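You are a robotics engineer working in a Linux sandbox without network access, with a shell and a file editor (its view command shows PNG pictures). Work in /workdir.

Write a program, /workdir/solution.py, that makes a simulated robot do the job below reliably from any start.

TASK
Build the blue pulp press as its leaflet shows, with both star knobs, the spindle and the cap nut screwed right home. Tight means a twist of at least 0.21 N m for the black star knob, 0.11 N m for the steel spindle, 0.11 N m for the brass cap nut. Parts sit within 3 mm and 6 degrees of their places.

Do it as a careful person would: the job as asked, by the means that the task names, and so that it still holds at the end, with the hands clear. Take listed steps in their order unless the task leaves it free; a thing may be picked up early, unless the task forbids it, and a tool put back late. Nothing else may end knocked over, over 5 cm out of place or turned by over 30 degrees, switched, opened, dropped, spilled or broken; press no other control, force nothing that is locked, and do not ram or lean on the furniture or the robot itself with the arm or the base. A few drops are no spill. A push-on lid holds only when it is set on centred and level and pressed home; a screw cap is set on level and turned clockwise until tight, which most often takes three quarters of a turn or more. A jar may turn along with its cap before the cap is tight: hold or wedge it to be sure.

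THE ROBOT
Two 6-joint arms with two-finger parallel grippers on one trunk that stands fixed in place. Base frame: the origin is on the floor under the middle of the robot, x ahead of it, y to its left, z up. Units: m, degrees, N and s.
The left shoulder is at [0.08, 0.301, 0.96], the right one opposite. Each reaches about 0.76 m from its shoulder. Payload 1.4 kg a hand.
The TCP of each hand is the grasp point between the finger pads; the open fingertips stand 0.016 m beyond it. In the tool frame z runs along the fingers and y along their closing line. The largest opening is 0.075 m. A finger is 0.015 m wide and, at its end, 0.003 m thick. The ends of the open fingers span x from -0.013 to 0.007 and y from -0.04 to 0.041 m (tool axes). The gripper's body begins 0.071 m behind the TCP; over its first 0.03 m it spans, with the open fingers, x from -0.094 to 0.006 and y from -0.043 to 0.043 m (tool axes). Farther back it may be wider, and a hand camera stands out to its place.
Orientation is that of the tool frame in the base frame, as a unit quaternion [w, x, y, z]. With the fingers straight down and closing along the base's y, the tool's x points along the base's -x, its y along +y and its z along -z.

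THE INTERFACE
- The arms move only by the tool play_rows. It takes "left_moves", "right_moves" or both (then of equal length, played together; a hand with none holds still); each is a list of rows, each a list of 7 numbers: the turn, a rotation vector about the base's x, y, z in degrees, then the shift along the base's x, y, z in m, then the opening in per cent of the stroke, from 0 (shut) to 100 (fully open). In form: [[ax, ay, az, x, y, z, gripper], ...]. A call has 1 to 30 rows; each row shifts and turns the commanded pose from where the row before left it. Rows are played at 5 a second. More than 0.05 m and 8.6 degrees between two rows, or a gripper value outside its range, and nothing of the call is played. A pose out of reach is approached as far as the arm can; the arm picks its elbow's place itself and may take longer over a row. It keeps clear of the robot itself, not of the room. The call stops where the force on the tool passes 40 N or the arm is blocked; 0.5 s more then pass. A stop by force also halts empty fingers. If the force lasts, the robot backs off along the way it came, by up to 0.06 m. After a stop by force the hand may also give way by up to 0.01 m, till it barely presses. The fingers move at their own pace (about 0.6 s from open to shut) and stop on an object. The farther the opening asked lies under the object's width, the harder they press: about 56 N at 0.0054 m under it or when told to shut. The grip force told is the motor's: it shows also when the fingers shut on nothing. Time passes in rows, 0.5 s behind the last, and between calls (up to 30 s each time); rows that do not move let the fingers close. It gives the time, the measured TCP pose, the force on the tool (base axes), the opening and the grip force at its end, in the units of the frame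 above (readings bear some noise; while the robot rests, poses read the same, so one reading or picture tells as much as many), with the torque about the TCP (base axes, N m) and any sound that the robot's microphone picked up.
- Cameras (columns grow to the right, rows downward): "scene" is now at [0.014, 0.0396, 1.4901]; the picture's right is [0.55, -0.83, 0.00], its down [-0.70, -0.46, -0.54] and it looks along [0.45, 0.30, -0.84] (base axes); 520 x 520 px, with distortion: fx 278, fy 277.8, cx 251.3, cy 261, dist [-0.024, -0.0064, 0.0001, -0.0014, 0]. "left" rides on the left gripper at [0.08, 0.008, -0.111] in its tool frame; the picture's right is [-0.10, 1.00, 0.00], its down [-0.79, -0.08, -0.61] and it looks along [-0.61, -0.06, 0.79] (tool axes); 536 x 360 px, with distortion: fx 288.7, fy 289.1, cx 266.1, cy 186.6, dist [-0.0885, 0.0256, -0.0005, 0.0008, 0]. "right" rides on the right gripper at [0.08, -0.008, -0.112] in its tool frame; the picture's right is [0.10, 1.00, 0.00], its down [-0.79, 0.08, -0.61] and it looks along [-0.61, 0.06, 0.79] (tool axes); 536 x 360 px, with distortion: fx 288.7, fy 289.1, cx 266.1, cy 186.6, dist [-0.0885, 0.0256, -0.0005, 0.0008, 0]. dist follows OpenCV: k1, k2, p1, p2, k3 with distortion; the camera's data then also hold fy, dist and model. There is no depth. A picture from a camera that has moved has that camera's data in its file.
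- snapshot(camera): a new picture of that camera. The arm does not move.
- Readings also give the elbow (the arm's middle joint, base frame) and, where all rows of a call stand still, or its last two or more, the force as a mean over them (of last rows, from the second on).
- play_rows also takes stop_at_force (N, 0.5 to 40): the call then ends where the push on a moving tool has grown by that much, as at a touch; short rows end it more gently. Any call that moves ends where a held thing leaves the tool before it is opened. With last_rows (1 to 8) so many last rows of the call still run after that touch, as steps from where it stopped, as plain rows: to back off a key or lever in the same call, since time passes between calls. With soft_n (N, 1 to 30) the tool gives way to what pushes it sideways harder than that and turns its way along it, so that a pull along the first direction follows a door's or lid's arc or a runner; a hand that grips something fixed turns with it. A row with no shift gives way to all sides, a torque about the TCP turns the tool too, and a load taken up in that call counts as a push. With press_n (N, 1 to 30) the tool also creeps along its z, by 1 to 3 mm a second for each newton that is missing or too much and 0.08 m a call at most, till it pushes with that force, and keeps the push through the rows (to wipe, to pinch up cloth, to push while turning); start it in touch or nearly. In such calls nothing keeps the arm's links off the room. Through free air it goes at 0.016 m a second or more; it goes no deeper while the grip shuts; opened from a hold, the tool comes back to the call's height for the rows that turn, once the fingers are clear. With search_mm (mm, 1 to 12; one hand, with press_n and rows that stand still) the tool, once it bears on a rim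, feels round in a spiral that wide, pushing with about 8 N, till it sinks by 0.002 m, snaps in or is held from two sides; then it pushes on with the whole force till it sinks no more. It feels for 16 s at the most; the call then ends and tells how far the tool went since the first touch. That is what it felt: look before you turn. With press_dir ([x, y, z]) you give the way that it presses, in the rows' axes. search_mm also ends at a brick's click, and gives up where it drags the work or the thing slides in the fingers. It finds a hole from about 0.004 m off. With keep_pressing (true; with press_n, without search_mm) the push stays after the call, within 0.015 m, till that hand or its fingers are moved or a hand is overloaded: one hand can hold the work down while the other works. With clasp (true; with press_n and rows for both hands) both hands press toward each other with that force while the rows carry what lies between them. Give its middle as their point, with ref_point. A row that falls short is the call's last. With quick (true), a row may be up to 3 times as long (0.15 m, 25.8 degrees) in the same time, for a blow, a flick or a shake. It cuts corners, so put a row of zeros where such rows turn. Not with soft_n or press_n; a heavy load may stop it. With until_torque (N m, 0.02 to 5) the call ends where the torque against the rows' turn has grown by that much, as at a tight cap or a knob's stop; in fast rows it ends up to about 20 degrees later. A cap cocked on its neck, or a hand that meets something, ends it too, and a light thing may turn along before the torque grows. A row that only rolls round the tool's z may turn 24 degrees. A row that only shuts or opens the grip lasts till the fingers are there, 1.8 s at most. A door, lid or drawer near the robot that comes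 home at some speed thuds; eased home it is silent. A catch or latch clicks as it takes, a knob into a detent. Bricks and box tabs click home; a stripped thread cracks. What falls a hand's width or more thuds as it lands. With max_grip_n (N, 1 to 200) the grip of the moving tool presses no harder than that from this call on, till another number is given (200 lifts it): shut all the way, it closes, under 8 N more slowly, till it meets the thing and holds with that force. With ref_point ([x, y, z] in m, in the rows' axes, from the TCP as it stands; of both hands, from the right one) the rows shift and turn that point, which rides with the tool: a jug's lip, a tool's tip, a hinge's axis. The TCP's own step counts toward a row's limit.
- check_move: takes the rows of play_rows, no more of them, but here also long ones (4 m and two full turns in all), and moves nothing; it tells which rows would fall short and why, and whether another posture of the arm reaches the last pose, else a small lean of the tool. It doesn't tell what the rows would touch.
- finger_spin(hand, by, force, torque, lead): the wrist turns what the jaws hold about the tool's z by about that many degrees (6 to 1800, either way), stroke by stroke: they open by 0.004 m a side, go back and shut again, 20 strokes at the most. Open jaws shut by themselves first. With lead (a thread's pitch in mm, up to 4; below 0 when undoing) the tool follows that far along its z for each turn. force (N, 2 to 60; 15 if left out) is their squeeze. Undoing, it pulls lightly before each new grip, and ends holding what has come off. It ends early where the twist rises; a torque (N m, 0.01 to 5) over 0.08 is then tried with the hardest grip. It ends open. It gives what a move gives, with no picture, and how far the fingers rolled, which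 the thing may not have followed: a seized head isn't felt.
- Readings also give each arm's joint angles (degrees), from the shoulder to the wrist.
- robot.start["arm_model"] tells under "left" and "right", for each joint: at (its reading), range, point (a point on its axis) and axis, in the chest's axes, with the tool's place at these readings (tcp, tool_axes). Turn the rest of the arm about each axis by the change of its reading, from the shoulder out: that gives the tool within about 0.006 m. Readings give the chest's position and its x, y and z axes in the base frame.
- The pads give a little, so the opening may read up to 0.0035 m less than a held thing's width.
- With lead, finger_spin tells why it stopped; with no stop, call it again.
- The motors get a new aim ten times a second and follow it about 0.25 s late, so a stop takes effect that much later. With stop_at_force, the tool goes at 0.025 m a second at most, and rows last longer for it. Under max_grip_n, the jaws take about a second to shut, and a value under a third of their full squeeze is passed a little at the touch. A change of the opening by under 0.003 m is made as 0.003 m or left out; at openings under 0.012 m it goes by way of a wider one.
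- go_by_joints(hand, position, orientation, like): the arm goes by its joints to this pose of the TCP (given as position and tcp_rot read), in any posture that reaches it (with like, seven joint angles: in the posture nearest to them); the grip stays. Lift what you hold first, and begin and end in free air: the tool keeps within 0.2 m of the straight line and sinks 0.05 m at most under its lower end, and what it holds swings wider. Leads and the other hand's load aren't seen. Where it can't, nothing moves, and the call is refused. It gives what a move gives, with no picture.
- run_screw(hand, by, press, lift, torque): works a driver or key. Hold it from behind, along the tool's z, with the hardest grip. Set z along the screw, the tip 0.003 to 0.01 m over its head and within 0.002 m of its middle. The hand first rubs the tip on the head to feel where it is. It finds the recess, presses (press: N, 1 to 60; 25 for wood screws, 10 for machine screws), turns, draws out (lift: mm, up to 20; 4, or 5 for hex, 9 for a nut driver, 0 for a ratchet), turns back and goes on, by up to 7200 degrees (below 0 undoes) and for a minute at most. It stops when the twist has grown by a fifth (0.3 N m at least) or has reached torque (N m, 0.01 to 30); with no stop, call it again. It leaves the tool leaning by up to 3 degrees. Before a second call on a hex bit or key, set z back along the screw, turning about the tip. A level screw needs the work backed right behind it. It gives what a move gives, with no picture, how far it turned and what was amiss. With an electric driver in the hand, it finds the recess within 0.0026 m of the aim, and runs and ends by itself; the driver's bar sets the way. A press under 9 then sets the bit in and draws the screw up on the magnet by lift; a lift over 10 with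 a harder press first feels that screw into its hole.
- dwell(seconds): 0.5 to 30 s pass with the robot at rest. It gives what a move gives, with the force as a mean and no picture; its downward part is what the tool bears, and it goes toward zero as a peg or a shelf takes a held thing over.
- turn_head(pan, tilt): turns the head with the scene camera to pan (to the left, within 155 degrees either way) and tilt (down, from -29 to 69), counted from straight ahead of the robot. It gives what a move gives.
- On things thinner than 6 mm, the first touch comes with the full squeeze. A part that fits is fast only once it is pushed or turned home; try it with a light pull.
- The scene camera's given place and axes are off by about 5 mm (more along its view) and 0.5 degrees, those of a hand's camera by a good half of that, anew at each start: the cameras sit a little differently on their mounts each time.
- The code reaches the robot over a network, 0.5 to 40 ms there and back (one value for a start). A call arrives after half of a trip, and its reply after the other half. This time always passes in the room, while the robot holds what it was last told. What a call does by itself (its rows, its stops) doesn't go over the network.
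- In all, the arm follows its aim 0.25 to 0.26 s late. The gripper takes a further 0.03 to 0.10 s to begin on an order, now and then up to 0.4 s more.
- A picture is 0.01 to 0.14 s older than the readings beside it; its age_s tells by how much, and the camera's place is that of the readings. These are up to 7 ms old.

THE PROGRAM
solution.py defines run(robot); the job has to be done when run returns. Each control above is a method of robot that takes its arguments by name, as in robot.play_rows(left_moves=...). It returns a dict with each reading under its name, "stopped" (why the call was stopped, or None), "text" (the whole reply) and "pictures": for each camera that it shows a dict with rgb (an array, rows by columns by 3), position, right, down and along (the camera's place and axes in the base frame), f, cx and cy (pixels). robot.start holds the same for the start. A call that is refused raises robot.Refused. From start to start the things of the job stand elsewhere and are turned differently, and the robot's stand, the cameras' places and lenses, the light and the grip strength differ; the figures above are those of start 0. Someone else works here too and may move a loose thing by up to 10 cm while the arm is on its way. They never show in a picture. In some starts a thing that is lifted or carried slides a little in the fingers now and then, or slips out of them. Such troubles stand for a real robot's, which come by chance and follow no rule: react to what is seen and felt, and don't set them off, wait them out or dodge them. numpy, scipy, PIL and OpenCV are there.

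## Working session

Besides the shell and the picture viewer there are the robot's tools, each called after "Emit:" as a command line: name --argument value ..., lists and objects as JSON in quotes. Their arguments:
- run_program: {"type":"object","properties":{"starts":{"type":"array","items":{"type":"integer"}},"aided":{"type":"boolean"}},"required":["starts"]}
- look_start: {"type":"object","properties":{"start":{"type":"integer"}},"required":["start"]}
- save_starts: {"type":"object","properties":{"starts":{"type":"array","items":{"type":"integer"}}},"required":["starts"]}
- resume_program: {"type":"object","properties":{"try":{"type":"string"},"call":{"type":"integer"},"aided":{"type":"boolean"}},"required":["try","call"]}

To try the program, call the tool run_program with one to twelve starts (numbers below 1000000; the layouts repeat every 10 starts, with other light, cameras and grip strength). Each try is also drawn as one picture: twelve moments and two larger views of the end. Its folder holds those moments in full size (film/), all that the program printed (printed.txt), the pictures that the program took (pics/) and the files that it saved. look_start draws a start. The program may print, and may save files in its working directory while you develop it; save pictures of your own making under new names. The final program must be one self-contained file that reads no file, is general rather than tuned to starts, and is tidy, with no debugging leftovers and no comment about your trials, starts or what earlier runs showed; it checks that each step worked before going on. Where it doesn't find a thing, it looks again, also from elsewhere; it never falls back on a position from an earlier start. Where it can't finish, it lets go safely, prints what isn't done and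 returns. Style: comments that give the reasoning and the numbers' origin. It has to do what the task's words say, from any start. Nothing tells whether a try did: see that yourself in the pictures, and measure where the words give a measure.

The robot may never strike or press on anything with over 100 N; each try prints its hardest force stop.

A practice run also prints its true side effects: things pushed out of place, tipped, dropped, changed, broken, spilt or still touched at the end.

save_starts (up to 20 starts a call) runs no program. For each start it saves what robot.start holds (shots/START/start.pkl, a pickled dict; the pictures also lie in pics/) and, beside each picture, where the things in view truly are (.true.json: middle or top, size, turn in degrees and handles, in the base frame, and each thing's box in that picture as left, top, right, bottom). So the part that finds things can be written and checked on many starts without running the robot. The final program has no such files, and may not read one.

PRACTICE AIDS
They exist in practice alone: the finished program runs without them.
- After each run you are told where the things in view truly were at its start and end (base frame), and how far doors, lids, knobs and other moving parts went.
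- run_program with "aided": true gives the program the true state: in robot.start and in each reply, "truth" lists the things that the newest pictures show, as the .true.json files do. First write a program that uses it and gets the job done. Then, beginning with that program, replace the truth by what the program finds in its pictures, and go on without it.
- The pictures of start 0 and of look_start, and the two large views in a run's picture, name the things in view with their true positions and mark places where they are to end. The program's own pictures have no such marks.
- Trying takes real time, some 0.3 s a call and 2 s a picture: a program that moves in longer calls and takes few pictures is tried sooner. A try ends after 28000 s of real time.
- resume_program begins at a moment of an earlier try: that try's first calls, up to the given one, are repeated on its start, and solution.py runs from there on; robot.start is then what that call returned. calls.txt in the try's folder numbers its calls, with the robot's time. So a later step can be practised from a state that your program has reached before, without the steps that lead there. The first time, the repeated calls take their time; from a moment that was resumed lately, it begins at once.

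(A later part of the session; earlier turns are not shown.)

```bash
cd /workdir && cat src/70_survey.py
```

```text
# ------------------------------------------------------ getting to know robot and table

def persistent(look):
    """A look that is cut short is tried twice more; its vantage is drawn anew each time."""
    @functools.wraps(look)
    def again(self, *args, **options):
        for _ in range(2):
            try:
                return look(self, *args, **options)
            except Halted as mishap:
                print(f"{mishap}; looking from elsewhere".capitalize())
                self.draw_back()
        return look(self, *args, **options)
    return again


class Survey(Room):
    """Finds the base, measures the robot's own errors against it, then finds the parts."""

    def find_base(self):
        pan, tilt = self.robot.start["head pan, tilt"]
        for more in (0, 25, -25):
            if more:
                self.robot.turn_head(pan=pan + more, tilt=tilt)
            view = self.look()
            chart = Chart([view], shift(0.48, 0, self.table), (0.8, 1.4))
            for T in chart.candidates("base", np.eye(4), range(-180, 180, 5), 3):
                base = Thing("base", SHAPES["base"], T)
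                found = fit([view], [base], [base], {base: spread((0, 0, 3), (5, 5, 10))},
                            (4, 3, 3, 2, 2))[0]
                if found[base] > 0.5 and chart.colour_share(base, []) > 0.6:
                    self.base, self.things, self.table = base, [base], T[2, 3]
                    self.guess = base.T
                    self.fence_in(carried(base.T, [[-0.35, 0, 0], [0.35, 0, 0]]))
                    return view
        raise Mishap("the base is nowhere to be seen")

    def fence_in(self, P):
        """Only the room between the parts and the arms is known to be free. To the sides of
        it there may be bottles (0.1 m high), and farther out a wall."""
        self.fences = []
        for outward in np.outer((-1, 1), self.base.T[:3, 0]):
            parts = (P @ outward).max()
            parked = [arm.balls(PARKED, finger_balls(WIDEST)) for arm in self.arms]
            arms = max((centres @ outward + radii).max() for centres, radii in parked)
            self.fences.append((outward, parts + 0.07, max(parts + 0.11, arms + 0.04)))

    def fit_mount(self, arm, views):
        """The camera's true place on the hand, from where its pictures show the fingers."""
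        camera, copies = Frame(arm.mount), [copy.copy(view) for view in views]
        for view in copies:
            view.camera, view.hands, view.balls = camera, [], view.balls[:0]
        fingers = Thing("fingers", finger_outlines(arm.side, arm.opening), np.eye(4))
        fit(copies, [fingers], [], {camera: spread(0.3, 4)}, (16, 16, 12, 12, 8, 8, 5, 5, 3, 2, 2))
        arm.mount = camera.T
        for view in views:
            seen_from = view.camera.T
            view.camera.local = arm.mount
            view.camera.parent.T = seen_from @ inverse(arm.mount)

    @persistent
    def sight_base(self, arm, visited):
        """Takes a picture of the whole base from a posture unlike those visited, and finds
        from it where the hand truly is. The readings may be 6 degrees off at first."""
        centre = carried(self.base.T, [0, -0.02, 0.04])
        Q, cameras = self.vantages(arm, centre, 0.22, 0.55)
        distance = norm(cameras[:, :3, 3] - centre)
        merit = self.share_in_view(arm, cameras, carried(self.base.T, self.base.shape.skin[::9]))
        merit = merit ** 3 / distance ** 2
        if visited:
            merit *= cdist(Q * [2, 1, 1, 1, 1, 0.5], np.array(visited) * [2, 1, 1, 1, 1, 0.5]).min(1)
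        self.travel(arm, Q[merit.argmax()])
        view, hand = self.look(arm), arm.hand
        right, down, along = view.camera.T[:3, :3].T
        eye, aim = view.eye - hand.T[:3, 3], centre - hand.T[:3, 3]
        for step, n in ((0.5, 12), (0.3, 3)):
            hunt([view], [self.base], self.things, hand, twist_grid(
                (turning(right, step, eye), n), (turning(down, step, eye), n),
                (turning(unit(aim - eye), 3 * step, eye), 2)))
        found, _, doubt = fit([view], [self.base], self.things, {hand: spread(2, 12)})
        return view, found[self.base], doubt[hand]

    def solve_offsets(self, sightings):
        """The arms' errors and the base's pose that explain all sightings of the base best.
        The sizes expected of them were measured against the level table; flexing leaves
        about 0.6 mm and 0.15 degrees that none of them explains."""
        taken = [(self.arms.index(arm), angles, inverse(self.base.T) @ view.camera.parent.T,
                  np.linalg.inv(np.linalg.cholesky(doubt + spread(0.15, 0.6) ** 2)))
                 for arm, angles, view, doubt in sightings]

        def errors(x):
            offsets = x[:12].reshape(2, 6) * [1.3, 0.8, 0.8, 1.8, 1.8, 1.8]
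            askew = x[12:24].reshape(2, 6) @ spread((0.4, 0.4, 0), (6, 6, 2)) - [0, 1.1, 0, 0, 0, 0]
            seats = [shift(*shoulder(arm.side)) for arm in self.arms]
            stands = [nudged(T, twist) @ inverse(T) for T, twist in zip(seats, askew)]
            return offsets, stands, nudged(self.guess, spread((0, 0, 1), (10, 10, 8))[:, 2:] @ x[24:])

        def misfit(x):
            offsets, stands, base = errors(x)
            return np.concatenate([x] + [
                weight @ gap(base @ seen, stands[i] @ tool_pose(self.arms[i].side, angles + offsets[i]))
                for i, angles, seen, weight in taken])

        x = least_squares(misfit, np.zeros(28), loss="soft_l1", f_scale=2).x
        offsets, stands, self.base.T = errors(x)
        self.table = self.base.T[2, 3]
        for (_, _, view, _), (_, _, seen, _) in zip(sightings, taken):
            view.camera.parent.T = self.base.T @ seen
        for arm, offset, stand in zip(self.arms, offsets, stands):
            arm.offset, arm.stand, arm.usual_stand = offset, stand, stand
            arm.renew()
        return misfit(x)

    def calibrate(self):
        """Six good sightings for each arm; returns their pictures."""
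        sightings = []
        for arm in self.arms:
            visited, views = [], []
            while len(views) < 6:
                if len(visited) == 12:
                    raise Mishap(f"the {arm.name} hand gets no clear picture of the base")
                view, found, doubt = self.sight_base(arm, visited)
                visited.append(arm.q)
                if found > 0.5:
                    views.append(view)
                    sightings.append((arm, arm.q - arm.offset, view, doubt))
                    self.fit_mount(arm, views)
                    self.solve_offsets(sightings)
            self.park(arm)
        return [view for _, _, view, _ in sightings]

    @persistent
    def glance(self, point, span=0.12, earlier=(), floor=ROD_TOP * MM):
        """A picture of the table for `span` round a point, from as near and as steeply above
        as the nearer arm gets, and from elsewhere than the `earlier` pictures. While parts
        are still unaccounted for, the arm stays `floor` over the table."""
        arm = min(self.arms, key=lambda a: norm(shoulder(a.side) - point))
        self.park(self.other(arm))
        arm.asked, self.floor = WIDEST, min(self.floor, floor)
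        Q, cameras = self.vantages(arm, point, 0.09 + 1.3 * span, 0.5, 30000)
        if len(Q) == 0:
            raise Mishap(f"the {arm.name} hand gets no view of the table")
        x, y = grid(*[np.linspace(-span, span, 7)] * 2)
        P, eyes = point + np.c_[x, y, 0 * x + 0.01], cameras[:, :3, 3]
        merit = self.share_in_view(arm, cameras, P) ** 2 * (eyes - point)[:, 2] / norm(eyes - point) ** 3
        for view in earlier:
            merit *= np.minimum(norm(unit(eyes - point) - unit(view.eye - point)), 0.6)
        best = np.argsort(-merit)[:30]
        merit = [merit[k] * in_sight(P, eyes[k], self.things, np.zeros((0, 4))).mean() ** 2 for k in best]
        self.travel(arm, Q[best[np.argmax(merit)]])
        return self.place_view(self.look(arm))

    def find_leaflet(self, views):
        """The board that carries the leaflet leans behind the press. Its drawings would pass
        for parts, and the hands must stay off it."""
        board = Thing("leaflet", SHAPES["leaflet"], self.base.T @ shift(y=0.2))
        known, back = [self.base, board], self.base.T[:3, 1]
        hunt(views, [board], known, board, twist_grid((sliding(back, 3), 30), (turning(UP, 0.7), 25)))
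        hunt(views, [board], known, board,
             twist_grid((sliding(board.T[:3, 0], 2), 100), (sliding(back, 2), 2)))
        if fit(views, [board], known, {board: spread((0, 0, 1), (5, 5, 0))}, (4, 3, 2))[0][board] > 0.5:
            self.things.append(board)

    def likeness(self, thing, views):
        """Lays a thing on the pictures that show it best; tells how well it fits them."""
        known = [t for t in self.things if t is not thing] + [thing]
        best = sorted(views, key=lambda v: -v.edges(thing, known)[3].sum())[:5]
        found, in_view, _ = fit(best, [thing], known, {thing: spread((0, 0, 8), (4, 4, 0))},
                                (4, 3, 2, 2))
        return found[thing] * (in_view[thing] > 15)

    def named(self, name):
        return [t for t in self.things if t.name == name]

    def vacant(self, thing):
        """Whether a thing could lie there: in front of the leaflet, and not inside another."""
        behind = any(carried(inverse(t.T), thing.T[:3, 3])[1] > 0.02 for t in self.named("leaflet"))
        return not behind and not any(overlap(thing, other) for other in self.things)

    def spot(self, name, chart):
        """The part that a chart shows, or None. Even a faint part shows over 0.43 of its
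        edges, and chance matches stay below that."""
        if name == "spindle":
            return self.spot_spindle(chart)
        guesses = [Thing(name, SHAPES[name], T)
                   for T in chart.candidates(name, np.eye(4), YAWS.get(name, [0]), 12)]
        matches = [(0.425, None)]
        for thing in list(filter(self.vacant, guesses))[:4]:
            merit = self.likeness(thing, chart.views) * min(chart.colour_share(thing, self.things) / 0.5, 1)
            matches += [(merit, thing)] * self.vacant(thing)
        self.note("spot", name, [m for m, _ in matches[1:]])
        return max(matches, key=lambda match: match[0])[1]

    def match_spindle(self, views, point, reach, expected=None):
        """The spindle's best pose within `reach` mm of a point on the table, and its merit.
        It may lie on the table or on the holder's plate, or stand in the holder's socket.
        One picture may mistake its ends by a merit of 1 or 2, so an `expected` axis gets 3."""
        others, holders = [t for t in self.things if t.name != "spindle"], self.named("holder")
        cues = [steel_cues(view, others, point) for view in views]

        def best(poses, moves):
            merits = sum(spindle_merits(v, c, others, poses, moves) for v, c in zip(views, cues))
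            if expected is not None:
                merits -= 3 * (poses[:, None, :3, 2] @ expected < 0.95)
            i, j = np.unravel_index(merits.argmax(), merits.shape)
            return merits[i, j], Thing("spindle", SHAPES["spindle"], shift(*moves[j]) @ poses[i])

        def lying(point, reach, step, yaws):
            x, y = grid(*[np.arange(-reach, reach + step / 2, step) * MM] * 2)
            moves = np.c_[x, y, 0 * x]
            for holder in holders:
                under = carried(inverse(holder.T), point + moves + 3 * MM * UP)
                moves[holder.shape.distance(under) < 0, 2] = 7.5 * MM
            return best(shift(*point) @ turn("z", yaws) @ LYING, moves)

        rough = lying(point, reach, 2 + reach // 20, np.arange(0, 360, 9))[1].T @ inverse(LYING)
        matches = [lying(np.r_[rough[:2, 3], point[2]], 3, 0.75, bearing(rough[:3, 0]) + np.arange(-8, 9, 2))]
        for socket in (holder.T @ at(y=52, z=10) for holder in holders):
            if norm(socket[:3, 3] - point) < 0.04:
                matches.append(best(socket[None], np.zeros((1, 3))))
        return max(matches, key=lambda match: match[0])

    def spot_spindle(self, chart):
        """From afar it is no more than a glint. So the glints are ranked by the pictures at
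        hand, and then looked at closely from three sides."""
        points = [(T @ inverse(LYING))[:3, 3]
                  for T in chart.candidates("spindle", LYING, range(0, 180, 6), 10)
                  if self.vacant(Thing("spindle", SHAPES["spindle"], T))]
        guesses, seen, best = [], [], (10, None)
        for point in points + [carried(t.T, [0, 0.052, 0]) for t in self.named("holder")]:
            ring = point + Tube.ring(0.04, 0.015)[0][::10]
            views = sorted(chart.views, key=lambda v: v.shows(ring, self.things).mean() ** 2
                           * (point - v.eye)[2] / norm(v.eye - point) ** 3)
            guesses.append(self.match_spindle(views[:2], point, 24))
        self.note("glints", [round(m, 1) for m, _ in guesses])
        for _, guess in sorted(guesses, key=lambda guess: -guess[0]):
            point = spot_under(guess, self.table)
            if best[0] < 16 and len(seen) < 5 and all(norm(point - p) > 0.02 for p in seen):
                seen.append(point)
                views = [self.glance(point, 0.07, floor=0.075)]
                merit, thing = self.match_spindle(views, point, 24)
                if merit > 2.5:
                    for _ in range(2):
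                        views.append(self.glance(spot_under(thing, self.table), 0.07, views, 0.075))
                    merit, thing = self.match_spindle(views, point, 24)
                self.note("spindle", views, [thing], merit)
                if merit > best[0] and not any(overlap(thing, t) for t in self.things if t.name != "holder"):
                    best = merit, thing
        return best[1]

    def chart(self, views, origin, size, boldly=False):
        """What is known is left out of the pictures. But the spindle may lie on the holder,
        and a part that is still missing may stand in front of the leaflet's drawings."""
        kept = ("holder", "leaflet") if boldly else ("holder",)
        return Chart(views, origin, size, [t for t in self.things if t.name not in kept])

    def find_clutter(self, views):
        """Other things on the table: where all pictures see a colour that no known part has."""
        chart = Chart(views, self.base.T, (1.3, 0.5), self.things)
        solid, points = True, [np.array([[0, 0, 0.0]])]
        for z in range(8, 140, 16):
            solid = solid & (chart.layer(z, "vivid").real > 0.8)
            i, j = np.nonzero(cv2.erode(np.uint8(solid), np.ones((3, 3)))[::2, ::2])
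            points += [chart.place(2 * i, 2 * j, (z + more) * MM)[:, :3, 3] for more in (0, 16)]
        self.clutter = cKDTree(np.concatenate(points))

    def place_view(self, view):
        """Corrects a hand's picture by the things that are known."""
        known = [t for t in self.things if t.name not in ("leaflet", "spindle")]
        if known:
            hand, (right, down, _) = view.camera.parent, view.camera.T[:3, :3].T
            hunt([view], known, self.things, hand, twist_grid((sliding(right, 1.2), 5), (sliding(down, 1.2), 5)))
            fit([view], known, self.things, {hand: spread(0.4, 3)}, (6, 4, 3, 2))
        return view

    def overview(self, earlier=()):
        """Pictures of the table on both sides of the press, and behind it if it's not the
        first time."""
        places = [(x, y) for x in (-0.25, 0.27) for y in (-0.1, 0.1)]
        if earlier:
            places = (places + [(-0.06, 0.1), (0.06, 0.1)]) + self.dice.uniform(-0.04, 0.04, (6, 2))
        return [self.glance(carried(self.base.T, [x, y, 0]), earlier=earlier[-6:]) for x, y in places]

    def find_again(self, thing):
        """Looks for a thing that has been moved or dropped: round its last place from two
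        sides, then all over the table."""
        group = [t for t in self.things if thing in t.chain()]
        last, views = spot_under(thing, self.table), []
        self.things = [t for t in self.things if t not in group]
        floor, self.floor = self.floor, min(2 * thing.shape.radius, ROD_TOP * MM) - ROOMY / 2
        try:
            for attempt in range(4):
                wide = attempt > 1
                views += self.overview(views) if wide else [self.glance(last, earlier=views)]
                region = (self.base.T, TABLE) if wide else (shift(*last), (0.34, 0.34))
                for boldly in (False, True):
                    found = self.spot(thing.name, self.chart(views, *region, boldly))
                    self.note("again", views[-1:], [found or thing], bool(found))
                    if found:
                        thing.parent, thing.local = None, found.T
                        self.extent = np.r_[self.extent, [thing.T[:3, 3]]]
                        self.fence_in(self.extent)
                        return
            raise Mishap(f"the {thing.name} is nowhere to be seen")
        finally:
            self.things, self.floor = self.things + group, floor

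    def survey(self):
        for arm in self.arms:
            self.park(arm)
        views = [self.find_base()] + self.calibrate()
        fit(views[:1], [self.base], self.things, {self.head: spread(0.5, 5)})
        views += self.overview()
        self.find_leaflet(views)
        for attempt in range(6):
            # Each round leaves out what the ones before have found: the faintest parts come last.
            for names in (("yoke", "holder", "ram", "wheel", "knob", "nut", "dish", "basket", "disc"),
                          ("cup", "pillar")):
                chart = self.chart(views, self.base.T, TABLE, boldly=attempt % 2)
                for name in names:
                    for _ in range(self.lacking(name)):
                        self.things += filter(None, [self.spot(name, chart)])
            if not any(self.lacking(name) for name in PARTS if name != "spindle"):
                break
            if attempt % 2:
                views += self.overview(views)
        self.find_clutter(views)
        for attempt in range(3):
            if self.lacking("spindle"):
                views += self.overview(views) if attempt else []
                self.things += filter(None, [self.spot("spindle", self.chart(views, self.base.T, TABLE))])
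        self.stake_out()
        return views

    def lacking(self, name):
        return (len(PARTS[name].seats) if name in PARTS else 1) - len(self.named(name))

    def stake_out(self):
        """Between the parts' places there is sure to be table to put things down on."""
        self.extent = np.array([t.T[:3, 3] for t in self.things if t.name != "leaflet"])
        x, y = grid(*[np.arange(-0.5, 0.5, 0.01)] * 2)
        P, sides = carried(self.base.T, np.c_[x, y, 0 * x]), ConvexHull(self.extent[:, :2]).equations
        self.bench = P[(P[:, :2] @ sides[:, :2].T + sides[:, 2]).max(1) < 0]
        self.fence_in(self.extent)
        # The table's height is known better than any thing's place, hence the 4 mm.
        self.floor = -4 * MM


UP = np.array([0, 0, 1.0])
LYING = at(z=14.5) @ turn("y", 90) @ at(z=-45)      # the spindle, balanced on its collar
YAWS = dict(knob=range(0, 72, 12), dish=range(0, 360, 10), yoke=range(0, 180, 5),
            holder=range(0, 360, 5), base=range(0, 360, 5))
TABLE = (0.9, 0.48)     # the region round the press that is searched for parts


def spot_under(thing, table):
    return np.r_[carried(thing.T, thing.shape.centre)[:2], table]


def overlap(a, b):
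    inside = b.shape.distance(carried(inverse(b.T) @ a.T, a.shape.skin)) < -1 * MM
    apart = norm(carried(a.T, a.shape.centre) - carried(b.T, b.shape.centre))
    return inside.mean() > 0.1 or (apart < 15 * MM and "holder" not in (a.name, b.name))
```

```bash
cd /workdir && cat src/75_planning.py src/80_handling.py
```

```text
# -------------------------------------------------------------------- choosing the grasps
# The press stands too far off for fingers that point straight down. So the hand is tilted
# about its closing line: the pads stay upright, and a part stays as level as it was taken.

PINCH = np.array([0, 0, 8 * MM])    # where the pads hold a part, in the tool's frame
TIP = shift(z=0.016)                # the fingers' ends
SHAFT = 9.8 * MM                    # of the spindle, between its collar and its tip
SPINS = np.arange(0.0, 360, 7.5)


class Grasp(NamedTuple):
    unspun: np.ndarray      # the tool's pose in the part's frame
    width: float

    def tool(self, spin):
        return turn("z", spin) @ self.unspun

    def gape(self, spare):
        return min(self.width + (spare / 2 if self.width == SHAFT else spare), WIDEST)


@functools.cache
def grasps(name):
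    """All ways to hold a part, and a table over them and the spins about the part's axis
    of how good they are: 0 where the hand would meet the part short of its pads."""
    part, pinch = PARTS[name], shift(*-PINCH)
    found = [Grasp(at(z=part.pinch) @ turn("y", -tilt) @ DOWN @ pinch, part.width * MM)
             for tilt in range(-180, 180, 5)]
    if name == "spindle":
        # Where it lies across the reach, the fingertips take its collar by the two faces.
        found += [Grasp(at(16, z=45) @ turn("y", -90) @ turn("z", roll) @ pinch, 16 * MM)
                  for roll in (90, -90)]
        # Its shaft may be within reach where the collar is not.
        found += [Grasp(at(z=68) @ turn("y", -tilt) @ DOWN @ at(z=-11), SHAFT)
                  for tilt in range(-70, -15, 5)]
    good = np.zeros((len(found), len(SPINS)))
    for row, grasp in zip(good, found):
        balls = np.r_[finger_balls(grasp.width + 4 * MM), body_balls(1)[3]]
        P = carried(grasp.tool(SPINS), balls[:, :3]).reshape(-1, 3)
        row[:] = (SHAPES[name].distance(P).reshape(len(SPINS), -1) > balls[:, 3]).all(1)
        row *= 1 if grasp.width == part.width * MM else 0.5 if grasp.width == SHAFT else 0.9
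    return found, good


class Carry(NamedTuple):
    """One pick and place: the spins are about the part's axis, at its start and its goal."""
    arm: Arm
    grasp: Grasp
    spin: float
    spin_there: float
    origin: np.ndarray      # where the part is taken from
    stop: np.ndarray        # a resting place on the way, or None for the part's seat


class Planner(Survey):

    setbacks = 0        # with each one the choice gets more random, so as not to repeat it

    def ease(self, arm, tools, opening, rises, thing):
        """How comfortably an arm reaches tool poses, and those `rises` above them: 0 where
        it can't, and 1 with 15 degrees to each joint's limit and 8 mm round the hand."""
        Q = arm.joints(shift(z=np.array(rises))[:, None] @ tools)
        ease = np.clip((arm.leeway(Q).min(0) - 2) / 13, 0, 1)
        for q in Q:
            if ease.any():
                room = self.clearance(arm, q[ease > 0], finger_balls(opening), [thing], alone=True)
                ease[ease > 0] = np.minimum(ease[ease > 0], np.clip((room - MM) / (7 * MM), 0, 1))
        return ease

    def holds(self, thing, T, rise=0.05, spare=0.018):
        """The ease of a part's grasps at the pose T: a table over arms, grasps and spins."""
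        found, good = grasps(thing.name)
        tools = T @ np.array([grasp.tool(SPINS) for grasp in found])
        # A tilt of 25 degrees reaches well and leaves the camera a good view. Pads that lean
        # by over 30 degrees can't get round a lying part, but for a shaft that has room under it.
        good = good * (1 - (155 - lean(tools)) ** 2 / 8000) * (lean(tools) > 105)
        good *= np.abs(tools[..., 2, 1]) < [[0.8 * (lean(T) > 45) if g.width == SHAFT else 0.5] for g in found]
        table = np.zeros((len(self.arms),) + good.shape)
        for ease, arm in zip(table, self.arms):
            for gape in {grasp.gape(spare) for grasp in found}:
                chosen = (good > 0) & np.array([[grasp.gape(spare) == gape] for grasp in found])
                ease[chosen] = good[chosen] * self.ease(arm, tools[chosen], gape, (0, rise / 2, rise), thing)
        return table * self.dice.uniform(1 - min(0.25 * self.setbacks, 0.8), 1, table.shape[:2] + (1,))

    def resting_places(self, thing):
        """Poses in which a part could be put down for a new grasp: among the places where
        the parts first lay, the free one that is handiest for each arm, and for both."""
        P = self.bench
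        room = np.min([t.shape.distance(carried(inverse(t.T), P + [0, 0, 5 * MM]))
                       for t in self.things if t is not thing], 0) - thing.shape.radius
        away = np.array([norm((P - shoulder(arm.side))[:, :2]) for arm in self.arms])
        rest = LYING if thing.name == "spindle" else np.eye(4)
        yaws = np.arange(0.0, 360, 30) if thing.name in ("spindle", "dish", "yoke") else np.zeros(1)
        places = []
        for distance in (*away, away.max(0)):
            merit = np.minimum(room, 0.07) - 0.5 * np.abs(distance - 0.35) - 9 * (room < 0.012)
            if merit.max() > -1:
                places += list(shift(*P[merit.argmax()]) @ turn("z", yaws) @ rest)
        return places

    def plan(self, thing, seat, begun=None, early=False):
        """The next carry towards a part's seat, or None if no hand gets at the part. It ends
        on the table if it's too `early` for the part, or if it was `begun` and went wrong."""
        part, found = PARTS[thing.name], grasps(thing.name)[0]
        period = len(SPINS) // part.turns if part.turns else 1

        def kept(table):
            # A part keeps its grasp through a carry, but for the spins that look alike.
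            return neighbourly(table).reshape(-1, len(SPINS) // period, period)

        def link(a, b):
            return np.sqrt(a.max(1) * b.max(1))

        start = kept(self.holds(thing, thing.T))
        goal, stop = kept(self.holds(thing, seat.T, part.entry * MM + 0.03, 0.008)), None
        direct = -1 if begun or early else link(start, goal).max()
        if begun:
            held = np.zeros((len(self.arms), len(found), len(SPINS)))
            held[self.arms.index(begun.arm), [g is begun.grasp for g in found], SPINS == begun.spin] = 1
            start = kept(held)
        if direct < 0.45 and start.any():
            places = self.resting_places(thing) + ([begun.origin] if begun else [])
            tables = [kept(self.holds(thing, T)) for T in places]
            onward = [link(a, goal).max() for a in tables]
            onward = [max(onward[i], *[0.6 * min(link(a, b).max(), more) for b, more in zip(tables, onward)])
                      for i, a in enumerate(tables)]
            merit = [0.6 * np.sqrt(link(start, a).max() * more) for a, more in zip(tables, onward)]
            self.note("staging", direct, max(merit, default=0), max(onward, default=0))
            if max(merit, default=0) > direct:
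                goal, stop = tables[np.argmax(merit)], places[np.argmax(merit)]
        merit = link(start, goal)
        if not merit.any() or (stop is None and direct < 0):
            return None
        row, column = np.unravel_index(merit.argmax(), merit.shape)
        spins = [SPINS[table[row, :, column].argmax() * period + column] for table in (start, goal)]
        self.note("plan", thing.name, merit.max(), row // len(found), row % len(found) * 5 - 180, *spins, stop is None)
        return Carry(self.arms[row // len(found)], found[row % len(found)], *spins,
                     begun.origin if begun else thing.T, stop)

    def plan_rake(self, thing):
        """For a part that lies too far off to be pinched: an arm, and the poses of its shut
        fingertips (from the part's origin) at the start and the end of a stroke that draws
        the part nearer. With the hand rolled on its side, its camera stays off the table."""
        centre, n = carried(thing.T, thing.shape.centre), 60000
        arm = min(self.arms, key=lambda a: norm(shoulder(a.side) - centre))
        heading, skin = bearing(centre - shoulder(arm.side)), carried(thing.T, thing.shape.skin)
        draw = lambda low, high: self.dice.uniform(low, high, n)
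        balls, options = finger_balls(0), []

        def apart(P, other=thing):
            return other.shape.distance(carried(inverse(other.T), P.reshape(-1, 3))).reshape(P.shape[:-1])

        for aside in (0, -25, 25, -50, 50):
            pull = -0.045 * turn("z", heading + aside)[:3, 0]
            tips = centre + 1.2 * thing.shape.radius * np.c_[draw(-1, 1), draw(-1, 1), np.zeros(n)]
            tips[:, 2] = self.table + draw(3, 15) * MM      # low, so that nothing topples
            tips = tips[(apart(tips) > 4 * MM) & (apart(tips + np.outer([0.2, 0.3, 0.4], pull)[:, None]).min(0) < 0)]
            swept = np.r_[skin + pull / 2, skin + pull]
            if not len(tips) or min(apart(swept, t).min() for t in self.things if t is not thing) < 0:
                continue
            T = (shift(*self.dice.choice(tips, n).T) @ turn("z", heading + draw(-50, 50))
                 @ turn("y", -draw(30, 75)) @ DOWN @ turn("z", draw(-115, 115)))
            # The hand ends steeper than it began, so that the wrist stays where it is.
            ends = nudged(T, np.r_[18 * turn("z", heading)[:3, 1], pull])
            over = shift(z=top(thing) - self.table + 0.015) @ T
            stages = np.array([over, T, nudged(T, gap(T, ends) / 2), ends]) @ inverse(TIP)
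            stages = stages[:, arm.leeway(arm.joints(stages)).min(0) > 2]
            room = (apart(carried(stages[1], balls[:30, :3])) - balls[:30, 3]).min(1)
            stages = stages[:, room > MM][:, :600]
            if stages.size:
                room = np.min([self.clearance(arm, Q, balls, [thing], True) for Q in arm.joints(stages)], 0)
                # It runs straightest when the fingers are in line with its middle.
                tips = (stages[1] @ TIP)[:, :3, 3]
                merit = (np.minimum(room, 8 * MM) - (room < 2 * MM) - 0.3 * (tips[:, 2] - self.table)
                         - 0.2 * np.abs(np.cross(tips - centre, unit(pull))[:, 2]))
                eased = self.holds(thing, shift(*pull) @ thing.T).max()
                options.append((merit.max() + 0.02 * eased - 1e-4 * abs(aside), stages[1::2, merit.argmax()]))
        merit, stroke = max(options, key=lambda option: option[0], default=(-1, None))
        return (arm, *(shift(*-thing.T[:3, 3]) @ stroke)) if merit > -0.5 else None

    def plan_strokes(self, thing, seat):
        """The arm, the grasp and the run of spins that turn a part best. A long stroke saves
        regrips, but its ends must not be awkward."""
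        table = self.holds(thing, seat.T, PARTS[thing.name].thread * MM + 0.03, 0.012)
        worst, best = table, (0,)
        for n in range(1, 19):
            worst = np.minimum(worst, np.roll(table, n, -1))
            merit = np.minimum(worst, 0.55) * n / (n + 4) + 0.05 * worst
            if merit.max() > best[0]:
                best = (merit.max(), n, *np.unravel_index(merit.argmax(), merit.shape))
        if not best[0]:
            raise Mishap(f"no hand can turn the {thing.name}")
        _, n, side, row, first = best
        self.note("strokes", thing.name, best[0], side, row * 5 - 180, SPINS[first], n * 7.5)
        return self.arms[side], grasps(thing.name)[0][row], SPINS[first] - SPINS[:n + 1]


def top(thing):
    return carried(thing.T, thing.shape.skin)[:, 2].max()


def neighbourly(ease):
    """Prefers the middle of a range of good spins."""
    return np.where(ease > 0, 0.6 * ease + 0.4 * np.mean(
        [np.roll(ease, k, -1) for k in range(-4, 5)], 0), 0)


# ------------------------------------------------------------------- taking and setting down

FAIR = np.array([2.5, 2.5, 3, 1.2 * MM, 1.2 * MM, 3 * MM])      # near enough for open fingers
SPUN = dict(knob=10, dish=3, yoke=1)    # degrees by which a part's turn may be misjudged


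def height(thing, seat):
    return carried(inverse(seat.T), thing.T[:3, 3])[2]


def slack(part):
    """How well a part is lined up before it goes in. The yoke's eyes are 75 mm from its
    middle, so that 0.4 degrees of turn use up half of their play."""
    twist = {0: 8, 1: 2, 2: 0.4}[part.turns]
    return np.array([2, 2, twist, 0.45 * part.play * MM, 0.45 * part.play * MM, 2.5 * MM])


class Handling(Planner):

    def press(self):
        return [t for t in self.things if self.base in t.chain()]

    def eye_on(self, arm, thing, reach):
        """Finds, in a new picture, where a thing and its neighbours are from the hand."""
        view, lying = self.look(arm), thing.name == "spindle" and not thing.parent
        near = [t for t in self.things if norm(t.T[:3, 3] - thing.T[:3, 3]) < 0.2 + t.shape.radius
                and (t.parent or t.name not in ("leaflet", "spindle"))]
        hunt([view], near if lying else self.press() if thing.parent else [thing], self.things, arm.hand,
             twist_grid(*[(sliding(axis, 1.5), reach) for axis in view.camera.T[:3, :2].T]))
        freedom = {t: spread((0, 0, 1), (2, 2, 0)) for t in near if t not in self.press()}
        freedom[arm.hand] = spread(0.4, 3)
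        freedom[thing] = spread((0, 0, 5), (0.15, 0.15, 2) if thing.parent else (3, 3, 0))
        if thing.name in SPUN:
            hunt([view], [thing], self.things, thing,
                 twist_grid((turning(thing.T[:3, 2], SPUN[thing.name] / 2), 7)))
        found = fit([view], near, self.things, freedom, (6, 6, 4, 4, 3, 2, 2))[0]
        arm.believe()
        if lying:
            merit, seen = self.match_spindle([view], spot_under(thing, self.table), 4 + 2 * reach, thing.T[:3, 2])
            self.note("lying", view, [seen], merit, gap(thing.T, seen.T))
            there = merit > 4 and seen.T[:3, 2] @ thing.T[:3, 2] > 0.9
            thing.T = seen.T if there else thing.T
        else:
            self.note("eye", view, [t for t in near if t is not thing] + [thing], found[thing])
            there = found[thing] > (0.25 if thing.parent else 0.3)
        if not there:
            raise Lost(thing, f"the {thing.name} is not where it was")

    def surround(self, arm, thing, grasp, spin, spare):
        """Brings the open fingers down round a thing, along the plane of their pads."""
        def tool(rise):
            T = thing.T @ grasp.tool(spin)
            up = UP - T[2, 1] * T[:3, 1]
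            return shift(*(rise * up / up[2])) @ T

        clear = max(top(thing) - carried(tool(0), PINCH)[2] + 0.018, 0.02)   # tips over its top
        self.park(self.other(arm))
        arm.asked = grasp.gape(spare)
        rises = np.arange(clear + 0.03, 0.019, -0.01)
        hovers = arm.joints(np.array([tool(rise) for rise in rises]))
        highest = np.minimum(arm.leeway(hovers), 3).argmax()
        clear = min(clear, rises[highest])
        self.travel(arm, hovers[highest])
        self.eye_on(arm, thing, 6)
        arm.move(arm.line(tool(clear)), 0.5)
        self.eye_on(arm, thing, 2)
        arm.trim(tool(clear), FAIR * [1, 1, 1, 1.5, 1.5, 2], PINCH, 5)
        arm.move(arm.line(tool(2 * MM)), 0.25)
        if arm.trim(tool(0.5 * MM), np.r_[FAIR[:5], 1.2 * MM], PINCH, 6) > 4:
            raise Lost(thing, f"the fingers don't get round the {thing.name}")

    def rake(self, thing, arm, hook, end):
        """Draws a part nearer with the shut fingertips."""
        tool = lambda T, rise: shift(*thing.T[:3, 3] + rise * UP) @ T
        clear, tip = top(thing) - self.table + 0.015, TIP[:3, 3]
        pull = ((end - hook) @ TIP)[:3, 3]
        self.park(self.other(arm))
        arm.grip(0, 10)
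        self.travel(arm, arm.joints(tool(hook, clear)))
        for reach in (6, 2):
            self.eye_on(arm, thing, reach)
            arm.trim(tool(hook, clear), FAIR, tip, 5)
        arm.move(arm.line(tool(hook, 0)), 0.2, free=False)
        arm.trim(tool(hook, -MM), FAIR * [2, 2, 2, 1.5, 1.5, 0.4], tip, 4)
        arm.move(arm.line(tool(end, -MM)), 0.2, free=False)
        arm.move(arm.line(shift(*-pull / 15) @ arm.hand.T), 0.2, free=False)
        thing.T = shift(*pull) @ thing.T
        arm.rise(clear + 0.02)
        self.find_again(thing)

    def take(self, thing, carry):
        arm, grasp = carry.arm, carry.grasp
        self.surround(arm, thing, grasp, carry.spin, 0.018)
        arm.grip(0, PARTS[thing.name].squeeze)
        self.note("grip", gap(thing.T @ grasp.tool(carry.spin), arm.hand.T), arm.opening)
        if abs(arm.opening - (grasp.width - MM)) > 4 * MM:
            raise Lost(thing, f"the fingers missed the {thing.name}")
        rise = 0.05 if thing.parent is None else PARTS[thing.name].entry * MM + 0.03
        thing.attach(arm.hand)
        arm.held, arm.gripped = thing, arm.opening
        # The pads have centred it and set it square to themselves.
        planned, y = inverse(grasp.tool(carry.spin)), np.array([0, 1, 0])
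        pivot = shift(*carried(inverse(planned), PINCH))
        off, axis = gap(planned @ pivot, thing.local @ pivot), planned[:3, 2] * (1 - y)
        off = np.r_[off[:3] * y + (off[:3] @ axis) * axis, off[3:] * (1 - y)]
        thing.local = nudged(planned @ pivot, off) @ inverse(pivot)
        arm.rise(rise, 0.4)
        self.check_hold(arm)

    def slip(self, arm, mm, degrees):
        """The freedom of a part between the pads: it may slide along them and swing about
        the closing line."""
        thing, (x, y, z) = arm.held, arm.hand.T[:3, :3].T
        pinch = carried(arm.hand.T, PINCH) - thing.T[:3, 3]
        return np.array([sliding(x, mm), sliding(z, mm), turning(y, degrees, pinch),
                         sliding(y, 1 if thing.name == "knob" else 0.4), turning(x, 0.3, pinch),
                         turning(z, 0.3, pinch),
                         turning(thing.T[:3, 2], SPUN.get(thing.name, 0))]).T

    def check_hold(self, arm):
        """Measures how the part lies in the fingers."""
        thing, view = arm.held, self.look(arm)
        if arm.opening < arm.gripped / 2:
            raise Mishap(f"the {thing.name} has slipped out")
        A = self.slip(arm, 1, 1.5).T
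        hunt([view], [thing], [thing], thing, twist_grid(
            (A[0], 4), (A[1], 3), (A[2], 3), (A[6], 3 * (thing.name in ("knob", "dish")))))
        found = fit([view], [thing], [thing], {thing: self.slip(arm, 1.5, 2)}, (6, 4, 4, 3, 2, 2))[0]
        self.note("hold", view, thing, found[thing])
        if found[thing] < 0.25:
            raise Mishap(f"the {thing.name} is not seen in the hand")

    def post_watcher(self, arm, point):
        """A hand's camera looks along its fingers and can't tell depth; so the other hand
        watches from the side, and from a new place each time. Returns the arms with a view."""
        watcher, thing = self.other(arm), arm.held
        watcher.asked = WIDEST
        Q, cameras = self.vantages(watcher, point, 0.15, 0.36, 30000)
        eyes, own = cameras[:, :3, 3], carried(arm.hand.T, arm.mount[:3, 3]) - point
        skin = carried(thing.T, thing.shape.skin)
        P = np.r_[skin[::1 + len(skin) // 20], point + Tube.ring(0.02, 0)[0][::6]]
        hands, balls = self.in_the_way(watcher)
        known = [t for t in self.things if t is not thing] + [hands[1 + self.arms.index(arm)]]
        merit = self.share_in_view(watcher, cameras, P) ** 2 / norm(eyes - point)
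        merit *= 0.1 + np.abs(np.sin(np.radians(bearing(eyes - point) - bearing(own))))
        merit *= np.minimum(norm(eyes - carried(watcher.hand.T, watcher.mount[:3, 3])), 0.12)
        best = np.argsort(-merit)[:60]
        merit = [merit[k] * in_sight(P, eyes[k], known, balls).mean() ** 2 for k in best]
        for k in best[np.argsort(merit)[::-1][:3]]:
            if self.travel(watcher, Q[k], insist=False):
                return [arm, watcher]
        return [arm]

    def sight_press(self, arms, thing, freedom, reach):
        """Fits the hands and one part against the press, in new pictures. Returns the shares
        of the edges found of the press and of that part."""
        views = [self.look(arm) for arm in arms]
        press = [t for t in self.press() if t is not thing]
        for view in views if reach else ():
            hunt([view], press, self.things, view.camera.parent, twist_grid(
                *[(sliding(axis, 1.2), reach) for axis in view.camera.T[:3, :2].T]))
        free = {arm.hand: spread(0.4, 3) if reach else spread(0.2, 1.5) for arm in arms}
        free.update({t: spread((0, 0, 0.3), (0.3, 0.3, 0.3)) for t in press if t is not self.base})
        free[thing] = freedom
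        found, in_view, _ = fit(views, press + [thing], self.things, free, (6, 6, 4, 4, 3, 3, 2, 2))
        if thing is arms[0].held and len(arms) > 1:
            # Along the holder's line of sight the fit may have caught on the wrong edges.
            first, hand = {frame: frame.local for frame in free}, arms[0].hand
            depth = unit((thing.T[:3, 3] - views[0].eye) * [1, 1, 0])
            hunt(views[1:], [thing], self.things, hand, twist_grid(
                (sliding(depth, 0.6), 12), (sliding(UP, 0.8), 4), (turning(hand.T[:3, 1], 1), 3)))
            second = fit(views, press + [thing], self.things, free, (4, 4, 3, 3, 2, 2))
            if second[0][thing] > found[thing]:
                found, in_view, _ = second
            else:
                for frame, local in first.items():
                    frame.local = local
        for arm in arms:
            arm.believe()
        of_press = np.average([found[t] for t in press], weights=[in_view[t] for t in press])
        self.note("sight", views, press + [thing], (of_press, found[thing]))
        return of_press, found[thing]

    def sight_hold(self, arms, reach=0):
        thing = arms[0].held
        of_press, of_part = self.sight_press(arms, thing, self.slip(arms[0], 1.5, 2), reach)
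        if of_press < 0.35:
            raise Lost(self.base, "the press is not where it was")
        if of_part < 0.35:
            self.check_hold(arms[0])

    def placing(self, carry, place):
        """The tool's pose that has the held part so high over a place, as it now lies in the
        fingers."""
        thing, turns = carry.arm.held, PARTS[carry.arm.held.name].turns
        turned = bearing((carry.grasp.tool(carry.spin_there) @ thing.local)[:3, 0])
        turned -= wrapped(turned, 360 / turns) if turns else 0
        return lambda rise: shift(z=rise) @ place.T @ turn("z", turned) @ inverse(thing.local)

    def set_down(self, carry):
        """Puts the held part on the table, aiming 5 mm under it to be sure of the touch."""
        arm, tool = carry.arm, self.placing(carry, Frame(carry.stop))
        self.travel(arm, arm.joints(tool(0.04)))
        arm.move(arm.line(tool(0.008)), 0.3)
        arm.trim(tool(0.008), FAIR * [1, 1, 3, 3, 3, 1], PINCH, 4)
        arm.sink(0.013, PINCH)
        thing = self.release(arm, None, 0.04)
        thing.T = carry.stop @ turn("z", bearing((inverse(carry.stop) @ thing.T)[:3, 0]))

    def enter(self, arm, tool, seat):
        """Lines the held part up over its place and lowers it till its host guides it.
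        Returns the arms that have a view of it."""
        thing = arm.held
        part, hover = PARTS[thing.name], 4 * MM
        entry, free = part.entry * MM, (part.entry - part.thread) * MM

        def poised():
            q = arm.joints(shift(*aside) @ tool(entry))
            return arm.pose(arm.sunk(q, -hover, thing.local[:3, 3]))

        # Should the pictures mislead, later tries are made farther, nearer and to the sides.
        for tried, (far, left) in enumerate([(0, 0), (0, 0), (1, 0), (0, 0), (-1, 0), (0, 1),
                                             (0, -1), (2, 0), (-2, 0)]):
            if tried in (0, 3):
                arms = self.post_watcher(arm, carried(seat.T, [0, 0, entry]))
                self.sight_hold(arms, 6)
            heading = turn("z", bearing(arm.hand.T[:3, 2]))
            aside = carried(heading, [far, left, 0]) * part.play * MM
            for _ in range(3):
                if norm(gap(arm.hand.T, poised())[3:]) > 4 * MM:
                    arm.move([arm.joints(poised())], 0.15)
                arm.trim(poised(), slack(part), thing.local[:3, 3])
                self.sight_hold(arms)
                miss = gap(thing.T, poised() @ thing.local)
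                self.note("miss", miss)
                if np.abs(miss / slack(part)).max() < 1.4:
                    break
            over = height(thing, seat) - entry
            arm.sink(over + min(free + MM, 7 * MM), thing.local[:3, 3])
            depth = entry - height(thing, seat)
            self.note("depth", depth, gap(thing.T, seat.T))
            if depth > min(free - 1.5 * MM, 3.5 * MM):
                return arms
            arm.move([arm.sunk(arm.q, -hover - depth - 2 * MM, thing.local[:3, 3])], 0.15, free=False)
        raise Mishap(f"the {thing.name} won't go in")

    def insert(self, carry, seat):
        arm, thing = carry.arm, carry.arm.held
        part, tool = PARTS[thing.name], self.placing(carry, seat)
        entry, rest = part.entry * MM, part.thread * MM
        self.travel(arm, arm.joints(tool(entry + 0.03)))
        arm.move(arm.line(tool(entry + 0.014)), 0.3)
        arms = self.enter(arm, tool, seat)
        if height(thing, seat) > rest + 4 * MM:
            arm.move(arm.line(tool(rest + 2 * MM)), 0.2, free=False)
        # Its guide leaves it some play, and the plays of a stack add up: so centre it.
        centred = tool(height(thing, seat))
        arm.trim(centred, FAIR * [1, 1, 1, 0.7, 0.7, 1], thing.local[:3, 3], 4)
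        arm.sink(max(height(thing, seat) - rest, 0) + 2 * MM, thing.local[:3, 3])
        self.note("seat", gap(thing.T, seat.T))
        self.release(arm, self.base, np.clip(entry + 0.03, 0.04, 0.07))
        self.check_seat(arms, thing, seat, rest)

    def check_seat(self, arms, thing, seat, rise):
        """Makes sure that a part sits `rise` over its seat, with a margin on what the task allows."""
        spin = bearing((inverse(seat.T) @ thing.T)[:3, 0])
        thing.T = seat.T @ shift(z=rise) @ turn("z", spin)
        found = self.sight_press(arms, thing, spread((1.5, 1.5, 3), (1.5, 1.5, 2)), 2)[1]
        off, turns = gap(seat.T @ shift(z=rise), thing.T), PARTS[thing.name].turns
        spin = bearing((inverse(seat.T) @ thing.T)[:3, 0])
        self.note("set", thing.name, off[3:] * 1e3, lean(thing.T), spin, found)
        if found < 0.3:
            raise Lost(thing, f"the {thing.name} is not seen in its place")
        if (norm(off[3:5]) > 2.3 * MM or abs(off[5]) > (2 + 3 * (rise > 0)) * MM or lean(thing.T) > 4
                or turns and abs(wrapped(spin, 360 / turns)) > 4.5):
            raise Mishap(f"the {thing.name} sits askew")
        thing.T = seat.T @ shift(*inverse(seat.T)[:3, :3] @ off[3:] * [1, 1, rise > 0]) @ shift(z=rise) @ turn("z", spin)

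    def release(self, arm, parent, rise):
        thing = arm.held
        arm.relax()
        arm.grip(arm.opening + 0.01)
        arm.held = None
        thing.attach(parent)
        arm.rise(rise)
        return thing
```

```bash
cd /workdir && cat src/85_screwing.py src/90_run.py
```

```text
# ------------------------------------------------------------------------------ screwing
# The tilted hand swings round the part's axis, lets go, swings back and grips again.

LIGHT_GRIP, FIRM_GRIP = 15, 45      # N; the first slips at about 0.2 N m and so can't strip a thread
DOWNWARD = np.array([0, 0, 0, 0, 0, -2.0])      # N, to let a thread catch
WRIST_FRICTION = 0.28   # N m: the most that the twist reads while a part turns freely
WIND_UP = 0.045         # N m for each degree that the aim runs ahead of a part that is stuck


class Screwing(Handling):

    def screw(self, thing, seat):
        """Runs a part down in quick, light strokes. Within the pictures' error of its seat,
        or where it stops sinking, it is turned step by step with a firm grip till it's tight."""
        part = PARTS[thing.name]
        pitch, limit = part.pitch * MM, WRIST_FRICTION + 1.5 * part.tight
        arm, grasp, spins = self.plan_strokes(thing, seat)
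        self.surround(arm, thing, grasp, spins[0] - bearing((inverse(seat.T) @ thing.T)[:3, 0]), 0.014)

        def path(spins, pitch=0):
            axis = pose(seat.T[:3, :3], thing.T[:3, 3])
            return arm.joints(axis @ shift(z=pitch * (spins - spins[0]) / 360) @ grasp.tool(spins))

        def spin():
            middle = spins.mean()
            return middle + bearing((inverse(seat.T) @ arm.hand.T @ inverse(grasp.tool(middle)))[:3, 0])

        bias, stalled, turned, unseen, seen = np.zeros(6), False, 0, 0, height(thing, seat)
        while True:
            if turned > 360 * (part.thread / part.pitch + 4):
                raise Mishap(f"the {thing.name} turns and turns")
            to_go = 360 * (height(thing, seat) - 0.4 * MM) / pitch
            firm = stalled or to_go < 30
            arm.grip(0, FIRM_GRIP if firm else LIGHT_GRIP)
            if abs(arm.opening - part.width * MM) > 5 * MM:
                raise Mishap(f"the fingers missed the {thing.name}")
            start = aim = spin()
            try:
                if not firm:
                    end = max(spins[-1], start - to_go)
                    arm.move(path(np.linspace(start, end, len(spins)), pitch), 1.2, False, 2, DOWNWARD)
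                while firm and aim > spins[-1] and (arm.twist < limit or aim == start):
                    aim -= np.clip((limit + 0.05 - max(arm.twist, 0)) / WIND_UP, 2, 8)
                    arm.play(arm.aims_along(path(np.array([start, aim]), pitch)[1:], DOWNWARD), 2)
                    self.note("step", start - aim, start - spin(), arm.twist)
                resisted = arm.twist > (limit if firm else WRIST_FRICTION + 0.1)
                tight = firm and resisted
            except Halted:
                resisted, tight = True, False       # the part has forced the fingers off it
            angle = start - spin()
            self.note("stroke", firm, resisted, angle, arm.twist, arm.opening, height(thing, seat))
            drop = min(pitch * angle / 360, max(height(thing, seat), 0))
            thing.T = thing.T @ shift(z=-drop) @ turn("z", -angle)
            turned, unseen = turned + max(angle, 30), unseen + max(angle, 30)
            if resisted:
                arm.relax()
            arm.grip(grasp.gape(0.014))
            if not tight:
                Q = path(np.linspace(spin(), spins[0], len(spins)))
                arm.move(Q + np.outer(np.linspace(0, 1, len(Q)), bias), 1.2, False, 1)
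                bias += 0.5 * (Q[-1] - arm.q).clip(-1, 1)
            stalled = firm or resisted
            if resisted or unseen > 300:
                arm.play([], 2)
                thing.T = seat.T @ shift(z=height(thing, seat)) @ turn("z", bearing((inverse(seat.T) @ thing.T)[:3, 0]))
                self.eye_on(arm, thing, 1)
                self.note("high", gap(seat.T, thing.T))
                sunk, seen = seen - height(thing, seat), height(thing, seat)
                stalled = resisted or (seen < 2 * MM and sunk < 0.4 * pitch * unseen / 360)
                unseen = 0
            if tight:
                break
            ready = arm.pose(path(spins[:1])[0])
            if np.abs(gap(arm.hand.T, ready) / FAIR).max() > 2.2:
                arm.trim(ready, FAIR * [1, 1, 2, 1.6, 1.6, 0.6], PINCH, 4)
        arm.rise(0.045)
        self.check_seat([arm], thing, seat, 0)


# ------------------------------------------------------------------------------- the job

class Job(Screwing):

    def __init__(self, robot):
        super().__init__(robot)
        self.placed, self.started, self.missing, self.carry = [], [], [], None

    def order(self):
        """The parts and their seats, in the order of the leaflet."""
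        hosts = {"base": self.base}
        for name, part in PARTS.items():
            if self.lacking(name):
                raise Mishap(f"a {name} is nowhere to be seen")
            # Of two like parts, each goes to the rod on its own side.
            alike = sorted(self.named(name), key=lambda t: t.T[:3, 3] @ self.base.T[:3, 0])
            for thing, place in zip(alike, part.seats):
                yield thing, Frame(place, hosts[part.host])
                hosts[name] = thing

    def hemmed_in(self, steps):
        """The parts that no hand will get at with ease, once the press has grown to their turn."""
        places, found = {thing: thing.local for thing, _ in steps}, []
        for thing, seat in steps:
            found += [thing] * int(self.holds(thing, thing.T).max() < 0.12)
            thing.local = seat.T
        for thing, place in places.items():
            thing.local = place
        return found

    def build(self):
        steps = list(self.order())
        awkward = self.hemmed_in(steps)
        for thing, seat in steps:
            if thing in awkward:
                self.persevere(lambda: thing not in self.hemmed_in(steps) or self.fetch(thing, seat),
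                               thing, seat, 5)
        for thing, seat in steps:
            if not self.persevere(lambda: self.advance(thing, seat), thing, seat, 12):
                raise Mishap(f"the {thing.name} could not be fitted")
            self.placed.append(thing.name)

    def persevere(self, step, thing, seat, tries):
        """Repeats a step till it reports success, starting afresh after each mishap."""
        trouble, self.setbacks = None, 0
        for _ in range(tries):
            try:
                if trouble:
                    self.recover(seat)
                    trouble = None
                if step():
                    return True
            except Mishap as mishap:
                trouble, self.setbacks = mishap, self.setbacks + 1
                print(f"{mishap}; trying again".capitalize())
                self.note("mishap", mishap)
                if isinstance(mishap, Lost) and mishap.thing not in self.missing:
                    self.missing.append(mishap.thing)
        if trouble:
            self.recover(seat)
        return False

    def fetch(self, thing, seat):
        """Moves a part to a handier place before its turn. Tells whether that is all that
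        can be done for it now."""
        self.carry = self.plan(thing, seat, early=True)
        if self.carry:
            self.take(thing, self.carry)
            self.set_down(self.carry)
            return True
        stroke = self.plan_rake(thing)
        if stroke:
            self.rake(thing, *stroke)
        return not stroke

    def advance(self, thing, seat):
        """One carry, and the screwing if it was the last. Tells whether the part is home."""
        if thing not in self.started:
            self.carry = self.plan(thing, seat)
            if self.carry is None:
                stroke = not thing.parent and self.plan_rake(thing)
                if not stroke:
                    raise Lost(thing, f"no hand gets at the {thing.name}")
                self.rake(thing, *stroke)
                return False
            self.take(thing, self.carry)
            if self.carry.stop is not None:
                self.set_down(self.carry)
                return False
            self.insert(self.carry, seat)
            self.started.append(thing)
        if PARTS[thing.name].thread:
            self.screw(thing, seat)
        return True

    def recover(self, seat):
        """Frees the hands, and looks for whatever is not where it was thought to be."""
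        for arm in self.arms:
            thing, rise = arm.held, 0.04
            if thing:
                arm.play([], 4)     # fingers that have lost their part take a moment to shut
            if thing and arm.opening < arm.gripped / 2:
                thing.attach(None)
                arm.held = None
                self.missing += [thing] * (thing not in self.missing)
            elif thing and norm(gap(thing.T, seat.T)[3:5]) < 0.02:
                rise = max(PARTS[thing.name].entry * MM + 0.02 - height(thing, seat), 0.01)
            if not arm.held and arm.asked == 0:
                arm.grip(arm.opening + 0.012)
            if self.clearance(arm, arm.q[None], arm.riders())[0] < ROOMY - MM:
                arm.rise(rise)
        for arm in self.arms:
            if arm.held:
                self.park(self.other(arm))
                try:
                    self.check_hold(arm)
                except Mishap:
                    self.missing += [arm.held] * (arm.held not in self.missing)
                aside = self.plan(arm.held, seat, self.carry)
                if aside is None:
                    raise Mishap(f"there is no room to put the {arm.held.name} down")
                self.set_down(aside)
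        while self.missing:
            thing = self.missing[0]
            self.find_again(thing)
            self.started = [t for t in self.started if t is not thing]
            self.missing.pop(0)

    def finish(self):
        for arm in self.arms:
            self.park(arm)


def run(robot):
    job = Job(robot)
    try:
        job.survey()
        job.build()
    except (Mishap, robot.Refused) as trouble:
        print(f"Gave up: {trouble}")
    job.finish()
```

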